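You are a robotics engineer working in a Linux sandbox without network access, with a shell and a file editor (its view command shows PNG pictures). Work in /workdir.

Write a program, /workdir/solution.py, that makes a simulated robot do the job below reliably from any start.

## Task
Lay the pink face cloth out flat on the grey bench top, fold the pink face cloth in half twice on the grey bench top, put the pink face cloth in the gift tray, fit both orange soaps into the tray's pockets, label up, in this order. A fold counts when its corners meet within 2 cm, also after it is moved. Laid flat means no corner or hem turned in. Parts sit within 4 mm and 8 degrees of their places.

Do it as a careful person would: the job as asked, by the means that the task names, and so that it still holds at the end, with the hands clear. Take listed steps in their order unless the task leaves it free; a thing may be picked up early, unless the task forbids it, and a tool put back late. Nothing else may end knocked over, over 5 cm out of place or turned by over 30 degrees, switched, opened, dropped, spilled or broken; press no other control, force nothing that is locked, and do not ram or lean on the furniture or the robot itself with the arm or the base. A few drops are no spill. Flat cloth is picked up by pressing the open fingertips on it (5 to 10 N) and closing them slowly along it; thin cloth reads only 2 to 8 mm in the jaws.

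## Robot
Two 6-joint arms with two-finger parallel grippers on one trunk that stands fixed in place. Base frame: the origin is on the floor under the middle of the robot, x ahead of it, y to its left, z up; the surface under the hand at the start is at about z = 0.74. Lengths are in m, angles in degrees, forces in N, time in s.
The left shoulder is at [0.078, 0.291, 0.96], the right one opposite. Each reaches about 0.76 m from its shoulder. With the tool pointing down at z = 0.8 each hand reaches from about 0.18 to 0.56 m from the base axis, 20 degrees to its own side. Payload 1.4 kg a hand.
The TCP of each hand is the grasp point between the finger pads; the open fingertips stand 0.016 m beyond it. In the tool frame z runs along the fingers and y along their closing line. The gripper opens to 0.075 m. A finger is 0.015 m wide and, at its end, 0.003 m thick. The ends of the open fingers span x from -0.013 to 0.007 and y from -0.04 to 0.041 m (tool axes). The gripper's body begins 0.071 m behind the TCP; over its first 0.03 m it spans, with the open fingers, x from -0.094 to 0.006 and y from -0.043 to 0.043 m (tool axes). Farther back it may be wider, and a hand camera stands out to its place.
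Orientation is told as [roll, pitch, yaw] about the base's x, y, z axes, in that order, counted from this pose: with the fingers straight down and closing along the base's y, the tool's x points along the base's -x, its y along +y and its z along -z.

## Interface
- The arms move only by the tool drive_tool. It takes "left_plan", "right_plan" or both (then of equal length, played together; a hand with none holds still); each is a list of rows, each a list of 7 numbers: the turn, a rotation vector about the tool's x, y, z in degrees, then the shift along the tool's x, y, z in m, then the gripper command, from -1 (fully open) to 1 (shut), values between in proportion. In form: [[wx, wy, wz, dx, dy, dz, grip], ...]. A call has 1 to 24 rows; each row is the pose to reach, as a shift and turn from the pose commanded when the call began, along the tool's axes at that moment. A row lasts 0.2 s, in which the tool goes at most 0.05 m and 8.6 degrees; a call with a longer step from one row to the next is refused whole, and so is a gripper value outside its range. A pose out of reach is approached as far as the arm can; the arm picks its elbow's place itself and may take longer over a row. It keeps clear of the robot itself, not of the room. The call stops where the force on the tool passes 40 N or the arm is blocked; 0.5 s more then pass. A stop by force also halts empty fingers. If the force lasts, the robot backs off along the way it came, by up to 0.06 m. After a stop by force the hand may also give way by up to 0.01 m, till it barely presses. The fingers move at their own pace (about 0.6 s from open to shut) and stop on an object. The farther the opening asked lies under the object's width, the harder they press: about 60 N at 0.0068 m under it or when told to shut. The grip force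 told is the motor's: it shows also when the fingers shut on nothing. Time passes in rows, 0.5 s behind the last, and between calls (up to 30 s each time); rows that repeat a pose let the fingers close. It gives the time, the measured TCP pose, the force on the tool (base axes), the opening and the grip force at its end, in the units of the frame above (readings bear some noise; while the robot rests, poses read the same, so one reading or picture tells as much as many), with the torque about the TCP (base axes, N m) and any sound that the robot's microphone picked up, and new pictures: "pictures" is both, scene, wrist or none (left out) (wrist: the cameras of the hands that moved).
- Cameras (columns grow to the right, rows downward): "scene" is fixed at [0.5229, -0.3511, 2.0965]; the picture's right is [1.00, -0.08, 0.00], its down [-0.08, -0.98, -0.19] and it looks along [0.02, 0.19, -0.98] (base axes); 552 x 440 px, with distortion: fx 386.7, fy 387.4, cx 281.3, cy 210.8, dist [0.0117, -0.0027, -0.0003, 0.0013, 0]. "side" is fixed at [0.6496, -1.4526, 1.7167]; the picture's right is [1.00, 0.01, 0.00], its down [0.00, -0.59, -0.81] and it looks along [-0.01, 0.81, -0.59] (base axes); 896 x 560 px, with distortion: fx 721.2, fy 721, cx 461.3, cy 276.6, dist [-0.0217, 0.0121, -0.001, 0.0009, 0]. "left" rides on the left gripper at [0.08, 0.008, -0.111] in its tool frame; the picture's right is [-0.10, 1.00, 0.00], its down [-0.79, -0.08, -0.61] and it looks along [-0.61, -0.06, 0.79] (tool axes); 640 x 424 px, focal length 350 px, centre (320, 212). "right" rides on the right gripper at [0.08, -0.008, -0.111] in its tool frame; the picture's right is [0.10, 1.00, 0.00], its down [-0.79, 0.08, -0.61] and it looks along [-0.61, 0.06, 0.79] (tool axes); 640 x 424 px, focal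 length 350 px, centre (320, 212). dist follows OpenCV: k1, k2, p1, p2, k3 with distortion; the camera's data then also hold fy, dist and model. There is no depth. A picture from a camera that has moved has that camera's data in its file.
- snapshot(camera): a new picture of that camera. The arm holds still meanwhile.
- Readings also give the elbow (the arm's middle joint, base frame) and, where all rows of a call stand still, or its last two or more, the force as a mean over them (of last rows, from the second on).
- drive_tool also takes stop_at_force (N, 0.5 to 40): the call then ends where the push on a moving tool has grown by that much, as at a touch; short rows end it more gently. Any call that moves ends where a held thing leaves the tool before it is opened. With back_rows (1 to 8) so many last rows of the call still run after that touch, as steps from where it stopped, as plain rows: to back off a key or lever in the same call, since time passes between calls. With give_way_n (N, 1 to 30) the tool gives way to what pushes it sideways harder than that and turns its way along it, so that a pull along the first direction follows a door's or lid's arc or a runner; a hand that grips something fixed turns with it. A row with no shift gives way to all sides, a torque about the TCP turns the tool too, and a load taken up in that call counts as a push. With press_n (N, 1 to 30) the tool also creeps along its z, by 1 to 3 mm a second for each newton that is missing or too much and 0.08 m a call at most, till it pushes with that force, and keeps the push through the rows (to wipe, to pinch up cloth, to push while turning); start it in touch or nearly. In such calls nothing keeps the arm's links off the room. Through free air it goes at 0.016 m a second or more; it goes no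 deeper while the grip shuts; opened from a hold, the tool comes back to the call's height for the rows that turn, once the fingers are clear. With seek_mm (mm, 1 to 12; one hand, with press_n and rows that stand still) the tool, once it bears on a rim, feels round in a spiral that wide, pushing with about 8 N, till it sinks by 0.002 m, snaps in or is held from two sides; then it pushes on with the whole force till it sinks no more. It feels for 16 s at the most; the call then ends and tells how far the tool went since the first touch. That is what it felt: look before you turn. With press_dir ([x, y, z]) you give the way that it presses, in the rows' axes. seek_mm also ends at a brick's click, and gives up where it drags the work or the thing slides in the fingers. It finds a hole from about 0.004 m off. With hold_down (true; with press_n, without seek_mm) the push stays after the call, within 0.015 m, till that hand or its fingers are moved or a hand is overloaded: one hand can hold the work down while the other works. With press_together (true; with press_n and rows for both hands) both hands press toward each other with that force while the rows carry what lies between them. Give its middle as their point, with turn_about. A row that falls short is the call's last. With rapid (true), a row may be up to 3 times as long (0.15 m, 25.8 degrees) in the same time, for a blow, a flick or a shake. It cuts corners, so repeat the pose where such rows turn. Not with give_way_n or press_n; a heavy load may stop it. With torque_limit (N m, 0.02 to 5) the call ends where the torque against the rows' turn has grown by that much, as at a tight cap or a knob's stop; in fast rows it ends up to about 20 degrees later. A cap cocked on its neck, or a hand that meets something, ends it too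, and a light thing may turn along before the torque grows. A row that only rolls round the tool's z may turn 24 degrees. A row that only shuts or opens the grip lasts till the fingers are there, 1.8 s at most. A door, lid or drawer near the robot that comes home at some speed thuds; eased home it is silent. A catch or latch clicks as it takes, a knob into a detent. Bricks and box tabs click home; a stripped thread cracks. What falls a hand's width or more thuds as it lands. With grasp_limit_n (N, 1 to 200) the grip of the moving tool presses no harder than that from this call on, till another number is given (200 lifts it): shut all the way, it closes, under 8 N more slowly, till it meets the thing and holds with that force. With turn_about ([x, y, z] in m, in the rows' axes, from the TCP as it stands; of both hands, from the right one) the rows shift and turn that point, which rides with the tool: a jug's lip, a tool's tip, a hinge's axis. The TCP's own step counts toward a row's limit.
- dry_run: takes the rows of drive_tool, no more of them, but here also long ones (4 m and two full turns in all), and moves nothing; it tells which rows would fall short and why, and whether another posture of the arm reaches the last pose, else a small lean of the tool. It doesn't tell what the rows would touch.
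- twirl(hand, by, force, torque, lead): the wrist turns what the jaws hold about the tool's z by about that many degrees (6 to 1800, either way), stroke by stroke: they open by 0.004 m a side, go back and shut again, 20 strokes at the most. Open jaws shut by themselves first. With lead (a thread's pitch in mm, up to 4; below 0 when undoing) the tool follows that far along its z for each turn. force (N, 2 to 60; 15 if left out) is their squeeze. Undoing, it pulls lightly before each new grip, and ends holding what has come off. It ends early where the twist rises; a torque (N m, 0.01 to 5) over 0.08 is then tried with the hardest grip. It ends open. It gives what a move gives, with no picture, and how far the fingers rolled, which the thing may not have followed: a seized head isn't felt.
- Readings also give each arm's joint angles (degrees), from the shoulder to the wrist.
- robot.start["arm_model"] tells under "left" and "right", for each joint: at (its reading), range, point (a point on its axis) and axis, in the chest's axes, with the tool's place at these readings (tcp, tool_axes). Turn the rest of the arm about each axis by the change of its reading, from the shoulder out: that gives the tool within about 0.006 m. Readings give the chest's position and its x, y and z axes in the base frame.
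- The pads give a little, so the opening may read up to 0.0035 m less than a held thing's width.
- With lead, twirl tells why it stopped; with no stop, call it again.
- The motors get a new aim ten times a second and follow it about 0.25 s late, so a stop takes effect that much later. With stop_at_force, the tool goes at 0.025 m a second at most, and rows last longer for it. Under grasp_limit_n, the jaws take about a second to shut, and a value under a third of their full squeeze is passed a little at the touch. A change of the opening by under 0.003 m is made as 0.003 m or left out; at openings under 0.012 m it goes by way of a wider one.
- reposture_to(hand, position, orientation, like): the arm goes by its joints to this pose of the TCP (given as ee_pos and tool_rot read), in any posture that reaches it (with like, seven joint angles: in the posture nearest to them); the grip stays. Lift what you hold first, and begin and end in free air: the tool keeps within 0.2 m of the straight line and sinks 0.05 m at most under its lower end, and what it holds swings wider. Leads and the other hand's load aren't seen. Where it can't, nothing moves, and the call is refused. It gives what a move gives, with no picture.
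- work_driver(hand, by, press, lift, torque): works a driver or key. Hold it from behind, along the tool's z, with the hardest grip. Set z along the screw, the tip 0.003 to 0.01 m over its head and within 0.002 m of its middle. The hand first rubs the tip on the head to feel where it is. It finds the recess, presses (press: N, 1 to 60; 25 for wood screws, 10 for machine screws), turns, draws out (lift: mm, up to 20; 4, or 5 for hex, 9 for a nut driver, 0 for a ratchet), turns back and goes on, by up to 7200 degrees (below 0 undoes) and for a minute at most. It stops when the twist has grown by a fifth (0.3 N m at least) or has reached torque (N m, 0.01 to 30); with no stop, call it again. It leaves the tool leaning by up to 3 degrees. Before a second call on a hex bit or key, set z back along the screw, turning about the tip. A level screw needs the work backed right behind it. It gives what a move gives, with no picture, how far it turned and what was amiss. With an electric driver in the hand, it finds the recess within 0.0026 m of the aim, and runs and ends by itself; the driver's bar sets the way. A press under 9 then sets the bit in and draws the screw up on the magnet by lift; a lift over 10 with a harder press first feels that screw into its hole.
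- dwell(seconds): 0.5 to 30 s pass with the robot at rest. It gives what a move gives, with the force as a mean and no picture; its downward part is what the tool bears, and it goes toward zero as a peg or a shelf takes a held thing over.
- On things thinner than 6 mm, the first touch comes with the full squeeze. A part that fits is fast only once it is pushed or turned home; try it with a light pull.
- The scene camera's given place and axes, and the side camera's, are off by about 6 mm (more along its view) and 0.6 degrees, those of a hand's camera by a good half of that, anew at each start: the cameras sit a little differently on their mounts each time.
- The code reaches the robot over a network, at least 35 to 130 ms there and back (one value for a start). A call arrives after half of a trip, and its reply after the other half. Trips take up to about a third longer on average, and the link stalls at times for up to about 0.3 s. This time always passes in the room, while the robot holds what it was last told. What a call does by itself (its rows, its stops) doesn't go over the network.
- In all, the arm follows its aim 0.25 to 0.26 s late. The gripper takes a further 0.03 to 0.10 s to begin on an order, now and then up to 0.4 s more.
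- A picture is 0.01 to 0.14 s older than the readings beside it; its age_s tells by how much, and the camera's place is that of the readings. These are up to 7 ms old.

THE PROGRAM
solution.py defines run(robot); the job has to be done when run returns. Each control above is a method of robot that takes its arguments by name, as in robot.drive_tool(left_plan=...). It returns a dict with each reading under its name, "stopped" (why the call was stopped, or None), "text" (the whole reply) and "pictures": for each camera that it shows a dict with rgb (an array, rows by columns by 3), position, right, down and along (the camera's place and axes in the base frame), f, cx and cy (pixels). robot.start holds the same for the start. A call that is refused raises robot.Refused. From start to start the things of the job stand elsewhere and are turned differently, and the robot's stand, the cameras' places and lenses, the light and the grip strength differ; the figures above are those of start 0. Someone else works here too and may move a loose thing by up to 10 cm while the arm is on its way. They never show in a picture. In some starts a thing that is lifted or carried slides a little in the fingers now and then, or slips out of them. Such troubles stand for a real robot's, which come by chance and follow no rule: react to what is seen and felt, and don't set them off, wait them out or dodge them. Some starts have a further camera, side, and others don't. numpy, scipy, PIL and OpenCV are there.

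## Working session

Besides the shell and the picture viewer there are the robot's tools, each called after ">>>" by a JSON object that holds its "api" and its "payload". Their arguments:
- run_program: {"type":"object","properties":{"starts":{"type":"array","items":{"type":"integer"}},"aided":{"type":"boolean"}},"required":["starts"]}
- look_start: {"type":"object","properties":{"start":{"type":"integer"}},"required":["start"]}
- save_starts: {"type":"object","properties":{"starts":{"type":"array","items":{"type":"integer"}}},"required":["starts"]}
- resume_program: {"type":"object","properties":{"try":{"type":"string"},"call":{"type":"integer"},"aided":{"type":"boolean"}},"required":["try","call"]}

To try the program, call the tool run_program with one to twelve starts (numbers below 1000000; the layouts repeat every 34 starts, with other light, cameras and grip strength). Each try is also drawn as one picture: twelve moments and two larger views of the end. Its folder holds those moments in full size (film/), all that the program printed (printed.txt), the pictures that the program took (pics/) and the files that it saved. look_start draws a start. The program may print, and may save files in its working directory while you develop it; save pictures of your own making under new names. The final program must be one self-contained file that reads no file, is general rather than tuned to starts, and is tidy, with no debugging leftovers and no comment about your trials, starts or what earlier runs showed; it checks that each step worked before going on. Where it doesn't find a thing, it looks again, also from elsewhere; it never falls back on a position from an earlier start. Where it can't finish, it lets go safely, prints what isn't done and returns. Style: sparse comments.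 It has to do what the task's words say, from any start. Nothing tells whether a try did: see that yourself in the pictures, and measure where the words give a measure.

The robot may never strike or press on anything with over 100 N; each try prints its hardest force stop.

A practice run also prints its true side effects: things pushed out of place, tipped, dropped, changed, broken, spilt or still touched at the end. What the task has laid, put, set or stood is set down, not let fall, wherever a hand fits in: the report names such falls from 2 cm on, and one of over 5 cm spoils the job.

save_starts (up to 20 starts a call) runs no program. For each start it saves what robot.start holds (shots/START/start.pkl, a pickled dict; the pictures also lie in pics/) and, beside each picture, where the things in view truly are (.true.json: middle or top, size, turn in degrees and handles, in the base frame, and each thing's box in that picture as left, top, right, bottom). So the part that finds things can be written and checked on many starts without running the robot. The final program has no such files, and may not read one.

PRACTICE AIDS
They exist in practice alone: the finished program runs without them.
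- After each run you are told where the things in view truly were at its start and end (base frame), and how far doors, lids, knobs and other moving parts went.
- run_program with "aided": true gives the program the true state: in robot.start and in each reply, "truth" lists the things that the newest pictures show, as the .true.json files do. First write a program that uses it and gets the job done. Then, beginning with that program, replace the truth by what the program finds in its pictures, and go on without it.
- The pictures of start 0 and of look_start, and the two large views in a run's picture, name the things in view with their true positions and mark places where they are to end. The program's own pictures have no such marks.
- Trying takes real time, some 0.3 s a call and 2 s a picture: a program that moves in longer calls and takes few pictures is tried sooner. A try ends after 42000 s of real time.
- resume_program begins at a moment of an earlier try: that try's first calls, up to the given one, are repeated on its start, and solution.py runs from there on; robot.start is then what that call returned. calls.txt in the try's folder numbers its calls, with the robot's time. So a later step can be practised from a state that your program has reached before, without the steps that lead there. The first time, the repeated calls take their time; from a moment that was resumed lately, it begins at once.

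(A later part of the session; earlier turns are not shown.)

>>> {"api": "run_program", "payload": {"starts": [704,682,684,686,688,705,693,694,696,700,703,707], "aided": true}}

```text
start 704: the program ran to its end; ended at 401 s after 318 calls; force stops 1, the hardest at 40 N; side effects: none; picture: runs/063_start704/film.png
truly, at the start (base frame, m): pink face cloth middle [0.573, 0.309, 0.758], its own corners [[0.562, 0.331, 0.743], [0.447, 0.269, 0.745], [0.499, 0.247, 0.765], [0.663, 0.266, 0.744]], 37% lying open; grey bench top top [0.545, -0.08, 0.74], turned -90.0 degrees; gift tray top [0.516, -0.122, 0.745], turned -164.0 degrees; wooden gift tray middle [0.487, -0.131, 0.756], turned -164.0 degrees; lemongrass guest soap middle [0.232, -0.165, 0.754], turned -91.0 degrees; lemongrass guest soap middle [0.231, -0.243, 0.754], turned -91.0 degrees; white soap tray middle [0.232, -0.204, 0.744], turned -91.0 degrees
truly, at the end (base frame, m): pink face cloth middle [0.418, 0.137, 0.757], its own corners [[0.35, 0.085, 0.749], [0.348, 0.088, 0.743], [0.343, 0.106, 0.743], [0.354, 0.083, 0.76]], 25% lying open; grey bench top top [0.545, -0.08, 0.74], turned -90.0 degrees; gift tray top [0.516, -0.122, 0.745], turned -164.0 degrees; wooden gift tray middle [0.487, -0.131, 0.756], turned -164.0 degrees; lemongrass guest soap middle [0.232, -0.165, 0.754], turned -91.0 degrees; lemongrass guest soap middle [0.231, -0.243, 0.754], turned -91.0 degrees; white soap tray middle [0.232, -0.204, 0.744], turned -91.0 degrees

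start 682: the program ran to its end; ended at 406 s after 321 calls; force stops 0; side effects: none; picture: runs/063_start682/film.png
truly, at the start (base frame, m): pink face cloth middle [0.692, 0.328, 0.758], its own corners [[0.685, 0.354, 0.743], [0.561, 0.329, 0.745], [0.607, 0.318, 0.764], [0.762, 0.249, 0.743]], 36% lying open; grey bench top top [0.595, -0.13, 0.74], turned -90.0 degrees; gift tray top [0.57, -0.204, 0.745], turned 169.0 degrees; wooden gift tray middle [0.54, -0.198, 0.756], turned 169.0 degrees; lemongrass guest soap middle [0.282, -0.236, 0.754], turned -97.0 degrees; lemongrass guest soap middle [0.273, -0.313, 0.754], turned -97.0 degrees; white soap tray middle [0.277, -0.274, 0.744], turned -97.0 degrees
truly, at the end (base frame, m): pink face cloth middle [0.413, 0.078, 0.757], its own corners [[0.35, 0.019, 0.76], [0.344, 0.02, 0.748], [0.349, 0.021, 0.743], [0.344, 0.051, 0.743]], 24% lying open; grey bench top top [0.595, -0.13, 0.74], turned -90.0 degrees; gift tray top [0.57, -0.204, 0.745], turned 169.0 degrees; wooden gift tray middle [0.54, -0.198, 0.756], turned 169.0 degrees; lemongrass guest soap middle [0.282, -0.236, 0.754], turned -97.0 degrees; lemongrass guest soap middle [0.273, -0.313, 0.754], turned -97.0 degrees; white soap tray middle [0.277, -0.274, 0.744], turned -97.0 degrees

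start 684: the program ran to its end; ended at 415 s after 307 calls; force stops 0; side effects: none; picture: runs/063_start684/film.png
truly, at the start (base frame, m): pink face cloth middle [0.625, 0.208, 0.755], its own corners [[0.624, 0.241, 0.742], [0.502, 0.246, 0.746], [0.527, 0.112, 0.743], [0.686, 0.118, 0.743]], 48% lying open; grey bench top top [0.545, -0.18, 0.74], turned -90.0 degrees; gift tray top [0.438, -0.208, 0.745], turned -79.0 degrees; wooden gift tray middle [0.444, -0.238, 0.756], turned -79.0 degrees; lemongrass guest soap middle [0.237, -0.267, 0.754], turned -87.0 degrees; lemongrass guest soap middle [0.24, -0.345, 0.754], turned -87.0 degrees; white soap tray middle [0.239, -0.306, 0.744], turned -87.0 degrees
truly, at the end (base frame, m): pink face cloth middle [0.416, 0.078, 0.757], its own corners [[0.351, 0.021, 0.758], [0.349, 0.02, 0.75], [0.351, 0.021, 0.743], [0.351, 0.049, 0.743]], 24% lying open; grey bench top top [0.545, -0.18, 0.74], turned -90.0 degrees; gift tray top [0.438, -0.208, 0.745], turned -79.0 degrees; wooden gift tray middle [0.444, -0.238, 0.756], turned -79.0 degrees; lemongrass guest soap middle [0.237, -0.267, 0.754], turned -87.0 degrees; lemongrass guest soap middle [0.24, -0.345, 0.754], turned -87.0 degrees; white soap tray middle [0.239, -0.306, 0.744], turned -87.0 degrees

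start 686: the program ran to its end; ended at 438 s after 309 calls; force stops 1, the hardest at 40 N; side effects: none; picture: runs/063_start686/film.png
truly, at the start (base frame, m): pink face cloth middle [0.563, 0.284, 0.758], its own corners [[0.553, 0.309, 0.742], [0.437, 0.252, 0.745], [0.486, 0.219, 0.762], [0.647, 0.232, 0.743]], 38% lying open; grey bench top top [0.545, -0.18, 0.74], turned -90.0 degrees; gift tray top [0.489, -0.25, 0.745], turned -167.0 degrees; wooden gift tray middle [0.459, -0.257, 0.756], turned -167.0 degrees; lemongrass guest soap middle [0.235, -0.226, 0.754], turned -102.0 degrees; lemongrass guest soap middle [0.219, -0.302, 0.754], turned -102.0 degrees; white soap tray middle [0.227, -0.264, 0.744], turned -102.0 degrees
truly, at the end (base frame, m): pink face cloth middle [0.426, 0.096, 0.752], its own corners [[0.358, 0.04, 0.758], [0.345, 0.046, 0.748], [0.343, 0.05, 0.743], [0.423, -0.003, 0.744]], 32% lying open; grey bench top top [0.545, -0.18, 0.74], turned -90.0 degrees; gift tray top [0.489, -0.25, 0.745], turned -167.0 degrees; wooden gift tray middle [0.459, -0.257, 0.756], turned -167.0 degrees; lemongrass guest soap middle [0.235, -0.226, 0.754], turned -102.0 degrees; lemongrass guest soap middle [0.219, -0.302, 0.754], turned -102.0 degrees; white soap tray middle [0.227, -0.264, 0.744], turned -102.0 degrees

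start 688: the program ran to its end; ended at 416 s after 314 calls; force stops 0; side effects: none; picture: runs/063_start688/film.png
truly, at the start (base frame, m): pink face cloth middle [0.598, 0.228, 0.756], its own corners [[0.598, 0.267, 0.743], [0.469, 0.212, 0.75], [0.531, 0.127, 0.745], [0.693, 0.175, 0.744]], 43% lying open; grey bench top top [0.545, -0.18, 0.74], turned -90.0 degrees; gift tray top [0.481, -0.342, 0.745], turned 159.0 degrees; wooden gift tray middle [0.452, -0.33, 0.756], turned 159.0 degrees; lemongrass guest soap middle [0.235, -0.284, 0.754], turned -98.0 degrees; lemongrass guest soap middle [0.224, -0.362, 0.754], turned -98.0 degrees; white soap tray middle [0.23, -0.323, 0.744], turned -98.0 degrees
truly, at the end (base frame, m): pink face cloth middle [0.396, 0.1, 0.756], its own corners [[0.327, 0.051, 0.761], [0.323, 0.051, 0.75], [0.33, 0.05, 0.743], [0.322, 0.067, 0.743]], 25% lying open; grey bench top top [0.545, -0.18, 0.74], turned -90.0 degrees; gift tray top [0.481, -0.342, 0.745], turned 159.0 degrees; wooden gift tray middle [0.452, -0.33, 0.756], turned 159.0 degrees; lemongrass guest soap middle [0.235, -0.284, 0.754], turned -98.0 degrees; lemongrass guest soap middle [0.224, -0.362, 0.754], turned -98.0 degrees; white soap tray middle [0.23, -0.323, 0.744], turned -98.0 degrees

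start 705: the program ran to its end; ended at 440 s after 324 calls; force stops 2, the hardest at 40 N; side effects: none; picture: runs/063_start705/film.png
truly, at the start (base frame, m): pink face cloth middle [0.635, 0.331, 0.757], its own corners [[0.621, 0.352, 0.743], [0.517, 0.279, 0.745], [0.607, 0.216, 0.743], [0.739, 0.304, 0.743]], 42% lying open; grey bench top top [0.545, -0.08, 0.74], turned -90.0 degrees; gift tray top [0.494, -0.245, 0.745], turned -176.0 degrees; wooden gift tray middle [0.463, -0.247, 0.756], turned -176.0 degrees; lemongrass guest soap middle [0.246, -0.183, 0.754], turned -88.0 degrees; lemongrass guest soap middle [0.249, -0.261, 0.754], turned -88.0 degrees; white soap tray middle [0.247, -0.222, 0.744], turned -88.0 degrees
truly, at the end (base frame, m): pink face cloth middle [0.406, 0.086, 0.754], its own corners [[0.348, 0.018, 0.751], [0.341, 0.018, 0.744], [0.332, 0.028, 0.743], [0.421, -0.007, 0.75]], 30% lying open; grey bench top top [0.545, -0.08, 0.74], turned -90.0 degrees; gift tray top [0.494, -0.245, 0.745], turned -176.0 degrees; wooden gift tray middle [0.463, -0.247, 0.756], turned -176.0 degrees; lemongrass guest soap middle [0.246, -0.183, 0.754], turned -88.0 degrees; lemongrass guest soap middle [0.249, -0.261, 0.754], turned -88.0 degrees; white soap tray middle [0.247, -0.222, 0.744], turned -88.0 degrees

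start 693: the program ran to its end; ended at 440 s after 325 calls; force stops 0; side effects: none; picture: runs/063_start693/film.png
truly, at the start (base frame, m): pink face cloth middle [0.623, 0.338, 0.757], its own corners [[0.614, 0.366, 0.743], [0.495, 0.32, 0.747], [0.549, 0.249, 0.746], [0.71, 0.28, 0.743]], 41% lying open; grey bench top top [0.645, -0.13, 0.74], turned -90.0 degrees; gift tray top [0.522, -0.146, 0.745], turned -79.0 degrees; wooden gift tray middle [0.527, -0.177, 0.756], turned -79.0 degrees; lemongrass guest soap middle [0.336, -0.182, 0.754], turned -106.0 degrees; lemongrass guest soap middle [0.314, -0.257, 0.754], turned -106.0 degrees; white soap tray middle [0.325, -0.219, 0.744], turned -106.0 degrees
truly, at the end (base frame, m): pink face cloth middle [0.435, 0.111, 0.754], its own corners [[0.369, 0.049, 0.762], [0.36, 0.048, 0.748], [0.367, 0.048, 0.743], [0.46, 0.012, 0.748]], 32% lying open; grey bench top top [0.645, -0.13, 0.74], turned -90.0 degrees; gift tray top [0.522, -0.146, 0.745], turned -79.0 degrees; wooden gift tray middle [0.527, -0.177, 0.756], turned -79.0 degrees; lemongrass guest soap middle [0.336, -0.182, 0.754], turned -106.0 degrees; lemongrass guest soap middle [0.314, -0.257, 0.754], turned -106.0 degrees; white soap tray middle [0.325, -0.219, 0.744], turned -106.0 degrees

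start 694: the program ran to its end; ended at 402 s after 312 calls; force stops 0; side effects: none; picture: runs/063_start694/film.png
truly, at the start (base frame, m): pink face cloth middle [0.64, 0.214, 0.755], its own corners [[0.641, 0.245, 0.742], [0.519, 0.257, 0.746], [0.534, 0.127, 0.743], [0.698, 0.119, 0.743]], 48% lying open; grey bench top top [0.645, -0.23, 0.74], turned -90.0 degrees; gift tray top [0.6, -0.412, 0.745], turned 135.0 degrees; wooden gift tray middle [0.578, -0.39, 0.756], turned 135.0 degrees; lemongrass guest soap middle [0.33, -0.295, 0.754], turned -91.0 degrees; lemongrass guest soap middle [0.328, -0.373, 0.754], turned -91.0 degrees; white soap tray middle [0.329, -0.334, 0.744], turned -91.0 degrees
truly, at the end (base frame, m): pink face cloth middle [0.41, 0.077, 0.756], its own corners [[0.347, 0.02, 0.757], [0.337, 0.023, 0.748], [0.336, 0.026, 0.743], [0.34, 0.039, 0.743]], 26% lying open; grey bench top top [0.645, -0.23, 0.74], turned -90.0 degrees; gift tray top [0.6, -0.412, 0.745], turned 135.0 degrees; wooden gift tray middle [0.578, -0.39, 0.756], turned 135.0 degrees; lemongrass guest soap middle [0.33, -0.295, 0.754], turned -91.0 degrees; lemongrass guest soap middle [0.328, -0.373, 0.754], turned -91.0 degrees; white soap tray middle [0.329, -0.334, 0.744], turned -91.0 degrees

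start 696: the program ran to its end; ended at 401 s after 311 calls; force stops 0; side effects: none; picture: runs/063_start696/film.png
truly, at the start (base frame, m): pink face cloth middle [0.574, 0.228, 0.759], its own corners [[0.565, 0.249, 0.743], [0.452, 0.186, 0.745], [0.502, 0.162, 0.762], [0.665, 0.179, 0.744]], 36% lying open; grey bench top top [0.595, -0.23, 0.74], turned -90.0 degrees; gift tray top [0.531, -0.44, 0.745], turned -158.0 degrees; wooden gift tray middle [0.502, -0.452, 0.756], turned -158.0 degrees; lemongrass guest soap middle [0.29, -0.331, 0.754], turned -90.0 degrees; lemongrass guest soap middle [0.29, -0.409, 0.754], turned -90.0 degrees; white soap tray middle [0.29, -0.37, 0.744], turned -90.0 degrees
truly, at the end (base frame, m): pink face cloth middle [0.417, 0.106, 0.756], its own corners [[0.352, 0.05, 0.762], [0.352, 0.048, 0.755], [0.357, 0.048, 0.743], [0.351, 0.063, 0.743]], 25% lying open; grey bench top top [0.595, -0.23, 0.74], turned -90.0 degrees; gift tray top [0.531, -0.44, 0.745], turned -158.0 degrees; wooden gift tray middle [0.502, -0.452, 0.756], turned -158.0 degrees; lemongrass guest soap middle [0.29, -0.331, 0.754], turned -90.0 degrees; lemongrass guest soap middle [0.29, -0.409, 0.754], turned -90.0 degrees; white soap tray middle [0.29, -0.37, 0.744], turned -90.0 degrees

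start 700: the program ran to its end; ended at 392 s after 307 calls; force stops 0; side effects: none; picture: runs/063_start700/film.png
truly, at the start (base frame, m): pink face cloth middle [0.581, 0.247, 0.755], its own corners [[0.58, 0.279, 0.742], [0.459, 0.284, 0.748], [0.482, 0.154, 0.743], [0.641, 0.157, 0.743]], 47% lying open; grey bench top top [0.595, -0.18, 0.74], turned -90.0 degrees; gift tray top [0.473, -0.265, 0.745], turned -90.0 degrees; wooden gift tray middle [0.473, -0.296, 0.756], turned -90.0 degrees; lemongrass guest soap middle [0.282, -0.262, 0.754], turned -102.0 degrees; lemongrass guest soap middle [0.266, -0.338, 0.754], turned -102.0 degrees; white soap tray middle [0.274, -0.3, 0.744], turned -102.0 degrees
truly, at the end (base frame, m): pink face cloth middle [0.412, 0.084, 0.753], its own corners [[0.329, 0.038, 0.757], [0.329, 0.035, 0.748], [0.334, 0.038, 0.743], [0.443, -0.023, 0.743]], 33% lying open; grey bench top top [0.595, -0.18, 0.74], turned -90.0 degrees; gift tray top [0.473, -0.265, 0.745], turned -90.0 degrees; wooden gift tray middle [0.473, -0.296, 0.756], turned -90.0 degrees; lemongrass guest soap middle [0.282, -0.262, 0.754], turned -102.0 degrees; lemongrass guest soap middle [0.266, -0.338, 0.754], turned -102.0 degrees; white soap tray middle [0.274, -0.3, 0.744], turned -102.0 degrees

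start 703: the program ran to its end; ended at 421 s after 313 calls; force stops 0; side effects: none; picture: runs/063_start703/film.png
truly, at the start (base frame, m): pink face cloth middle [0.656, 0.208, 0.756], its own corners [[0.648, 0.233, 0.743], [0.528, 0.194, 0.746], [0.586, 0.108, 0.744], [0.743, 0.146, 0.743]], 42% lying open; grey bench top top [0.595, -0.23, 0.74], turned -90.0 degrees; gift tray top [0.546, -0.365, 0.745], turned -137.0 degrees; wooden gift tray middle [0.523, -0.386, 0.756], turned -137.0 degrees; lemongrass guest soap middle [0.285, -0.326, 0.754], turned -90.0 degrees; lemongrass guest soap middle [0.285, -0.404, 0.754], turned -90.0 degrees; white soap tray middle [0.285, -0.365, 0.744], turned -90.0 degrees
truly, at the end (base frame, m): pink face cloth middle [0.417, 0.075, 0.756], its own corners [[0.35, 0.025, 0.766], [0.345, 0.024, 0.756], [0.347, 0.023, 0.747], [0.344, 0.037, 0.745]], 25% lying open; grey bench top top [0.595, -0.23, 0.74], turned -90.0 degrees; gift tray top [0.546, -0.365, 0.745], turned -137.0 degrees; wooden gift tray middle [0.523, -0.386, 0.756], turned -137.0 degrees; lemongrass guest soap middle [0.285, -0.326, 0.754], turned -90.0 degrees; lemongrass guest soap middle [0.285, -0.404, 0.754], turned -90.0 degrees; white soap tray middle [0.285, -0.365, 0.744], turned -90.0 degrees

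start 707: the program ran to its end; ended at 406 s after 311 calls; force stops 0; side effects: none; picture: runs/063_start707/film.png
truly, at the start (base frame, m): pink face cloth middle [0.587, 0.232, 0.757], its own corners [[0.579, 0.258, 0.743], [0.461, 0.209, 0.75], [0.521, 0.136, 0.751], [0.679, 0.175, 0.743]], 41% lying open; grey bench top top [0.545, -0.18, 0.74], turned -90.0 degrees; gift tray top [0.47, -0.244, 0.745], turned -113.0 degrees; wooden gift tray middle [0.458, -0.272, 0.756], turned -113.0 degrees; lemongrass guest soap middle [0.231, -0.26, 0.754], turned -83.0 degrees; lemongrass guest soap middle [0.241, -0.337, 0.754], turned -83.0 degrees; white soap tray middle [0.236, -0.299, 0.744], turned -83.0 degrees
truly, at the end (base frame, m): pink face cloth middle [0.423, 0.085, 0.757], its own corners [[0.358, 0.029, 0.756], [0.352, 0.029, 0.75], [0.358, 0.03, 0.743], [0.35, 0.06, 0.743]], 25% lying open; grey bench top top [0.545, -0.18, 0.74], turned -90.0 degrees; gift tray top [0.47, -0.244, 0.745], turned -113.0 degrees; wooden gift tray middle [0.458, -0.272, 0.756], turned -113.0 degrees; lemongrass guest soap middle [0.231, -0.26, 0.754], turned -83.0 degrees; lemongrass guest soap middle [0.241, -0.337, 0.754], turned -83.0 degrees; white soap tray middle [0.236, -0.299, 0.744], turned -83.0 degrees
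```

```bash
cd /workdir; python3 cy.py 063 | head -80; wc -l src/*.py; ls
```

```text
682 f1  0 -12  -9  -4 f2 -9   1 -10   6   2   7 f2-10   0 -12   6   0   8 |0:  3  -1   1 |1:  2   3   1 |2:  3   3   2 |0:  5   3  -1 |1:  1   3   2 END   4 -29  -1 -31   5 -31
684 f1 -2 -12   5 -12 f2-12  -1 -11   6  14  12 f2-12   0 -14   7   3   8 |0:  1   1  -3 |1:  5   4   3 |2:  4   6   0 |0:  3  -1  -5 |1: -1   2   2 END   0 -28  -2 -29   0 -28
686 f1  7  -5   7 -13 f2 -7  -7 -10   0  15   3 f2 -8  -6 -11   2  14   1 |2:  4   1  -3 |0:  7   8   3 |1:  2   5   3 |2:-94 -90 -90 END -89  56 -87  52 -73  46
688 f1 -3 -15   4 -18 f2-13   3 -11   3  -2   3 f2-15   5 -14   7  -5   7 |0:  6   2   3 |1:  3   4   3 |2: 11   9   6 |0:  2  -1  -2 |1:  4   4   3 END  11 -15   4 -15   8 -15
693 f1  8  -9  11 -18 f2 -9  -9 -11  -3   3   0 f2 -7  -9 -11  -1   3   2 |1:  9   7   5 |2:  2  -2  -2 |0:  1   4   1 |1:  0  -1   0 |2:-102 -101 -102 END -97  55 -104  56 -95  55
694 f1 -5 -14  -2 -12 f2-11   4 -10   4   6   9 f2-12   6 -12   8   4  12 |1:  4   2   2 |2:  7   6   4 |0:  1   3   0 |1: -3  -1  -2 END  -3 -13  -2 -16   8 -18
696 f1 -6 -17   6 -22 f2-16   7 -14   8  -8  14 f2-15   7 -15   9  -9  14 |0: -2  -3   0 |1:  5   5   2 |2:  8   5   3 |0:  4   1  -2 |1:  6   8   7 END   6 -14   1 -15   1 -13
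700 f1 -2 -14   5 -18 f2-13   1  -9  -1   2   3 f2-14   4 -12   4   0   7 |1:  1  -2  -3 |2: 10   8   3 |0:  4   4   1 |1:  6   3   2 |2:-131 -128 -131 END -124  72 -127  70 -128  73
703 f1 -3 -13   5 -23 f2-14   4 -10   5   1  13 f2-13   5 -10   7  -1  13 |0:  4   0   1 |1: -1   0   0 |2: 10   7   5 |0:  6   6   3 END   6 -13   3 -12   8 -10
704 f1 -5 -10   7 -15 f2 -9   7  -8   6   2  12 f2 -9   8 -10   8  -2  12 |0:  3   3   2 |1:  5   6   6 |2:  8  10   7 END   7 -17   9 -19  13 -20
705 f1  1 -11  12 -15 f2-11  -1  -9  -6  -2   5 f2-11   0 -12  -2  -3   9 |2:  1   0   2 |0:  2   3   0 |1:  9  12  11 |2:-94 -92 -92 |0:  8  12  12 END -85  54 -77  42 -70  40
707 f1  1 -10  11 -12 f2 -9  -1  -6   3   6   4 f2-11   1 -10   8   3   8 |0:  1  -3  -5 |1:  3   2   3 |2:  8   8   5 |0:  4   3   1 |1:  5   4   3 END  10 -29   4 -30  10 -30
0 19 d [ 3.3 -4.2  2.3 -5.6  0.5 -6.7] sd [2.4 3.  3.6 2.9 3.6 4.1] Az 26.0 big 1
1 20 d [ 3.2 -5.   3.5 -6.8  2.6 -8.2] sd [3.1 2.9 3.2 3.3 3.  3.7] Az 26.0 big 3
2 16 d [-21.6  14.9 -21.9  14.5 -23.9  15. ] sd [49.  38.3 47.4 38.5 46.9 38. ] Az 23.0 big 4
   204 src/a_base.py
   268 src/b_vision.py
   256 src/c_rig.py
   197 src/d_things.py
   741 src/e_cloth.py
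   200 src/f_soap.py
    17 src/g_run.py
    21 src/x10.py
     6 src/x11.py
    38 src/x12.py
    30 src/x13.py
    16 src/x14.py
    34 src/x15.py
    30 src/x16.py
     7 src/x17.py
    14 src/x18.py
    35 src/x19.py
    50 src/x20.py
    33 src/x21.py
    39 src/x22.py
    55 src/x23.py
    22 src/x24.py
    54 src/x25.py
    67 src/x26.py
    56 src/x27.py
    20 src/x28.py
    20 src/x29.py
   105 src/x30.py
     7 src/x31.py
    10 src/x32.py
     8 src/x33.py
    63 src/x34.py
    46 src/x35.py
    15 src/x36.py
     6 src/x37.py
    14 src/x38.py
    32 src/x39.py
    49 src/x40.py
    39 src/x41.py
    63 src/x42.py
    21 src/x9.py
   110 src/z_dev.py
  3118 total
__pycache__
al.py
an.py
an2.py
an3.py
an4.py
an5.py
an6.py
an7.py
an8.py
an9.py
bt.py
cd.py
cr.py
cs.py
cy.py
cy2.py
e1.py
e2.py
e3.py
e4.py
e5.py
e6.py
ex.py
ex2.py
f1.py
f1v.py
f2.py
f3.py
fake.py
fm.py
g1.py
g2.py
g3.py
geo.py
h2.py
hv.py
jv.py
keys.py
kin.py
ld.py
lib0.py
lib1.py
log.txt
lv.py
lv2.py
mc.py
mk.sh
mm.py
mont.py
ov.py
pics
pk.py
pv.py
q.py
q2.py
r1.py
r10.py
r11.py
r12.py
r13.py
r14.py
r15.py
r16.py
r17.py
r18.py
r19.py
r2.py
r20.py
r21.py
r22.py
r23.py
r24.py
r25.py
r26.py
r27.py
r28.py
r29.py
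r3.py
r30.py
r31.py
r4.py
r5.py
r6.py
r7.py
r8.py
r9.py
runs
seg.sh
shots
shots.json
sm.sh
sm2.sh
solution.py
src
st.sh
start0
strip.py
sv.py
t1.py
t10.py
t11.py
t12.py
t2.py
t3.py
t4.py
t5.py
t6.py
t7.py
t8.py
t9.py
t_scene.py
t_tips.py
tl.py
tr.sh
v
vv.py
vw.py
vw2.py
wv.py
```

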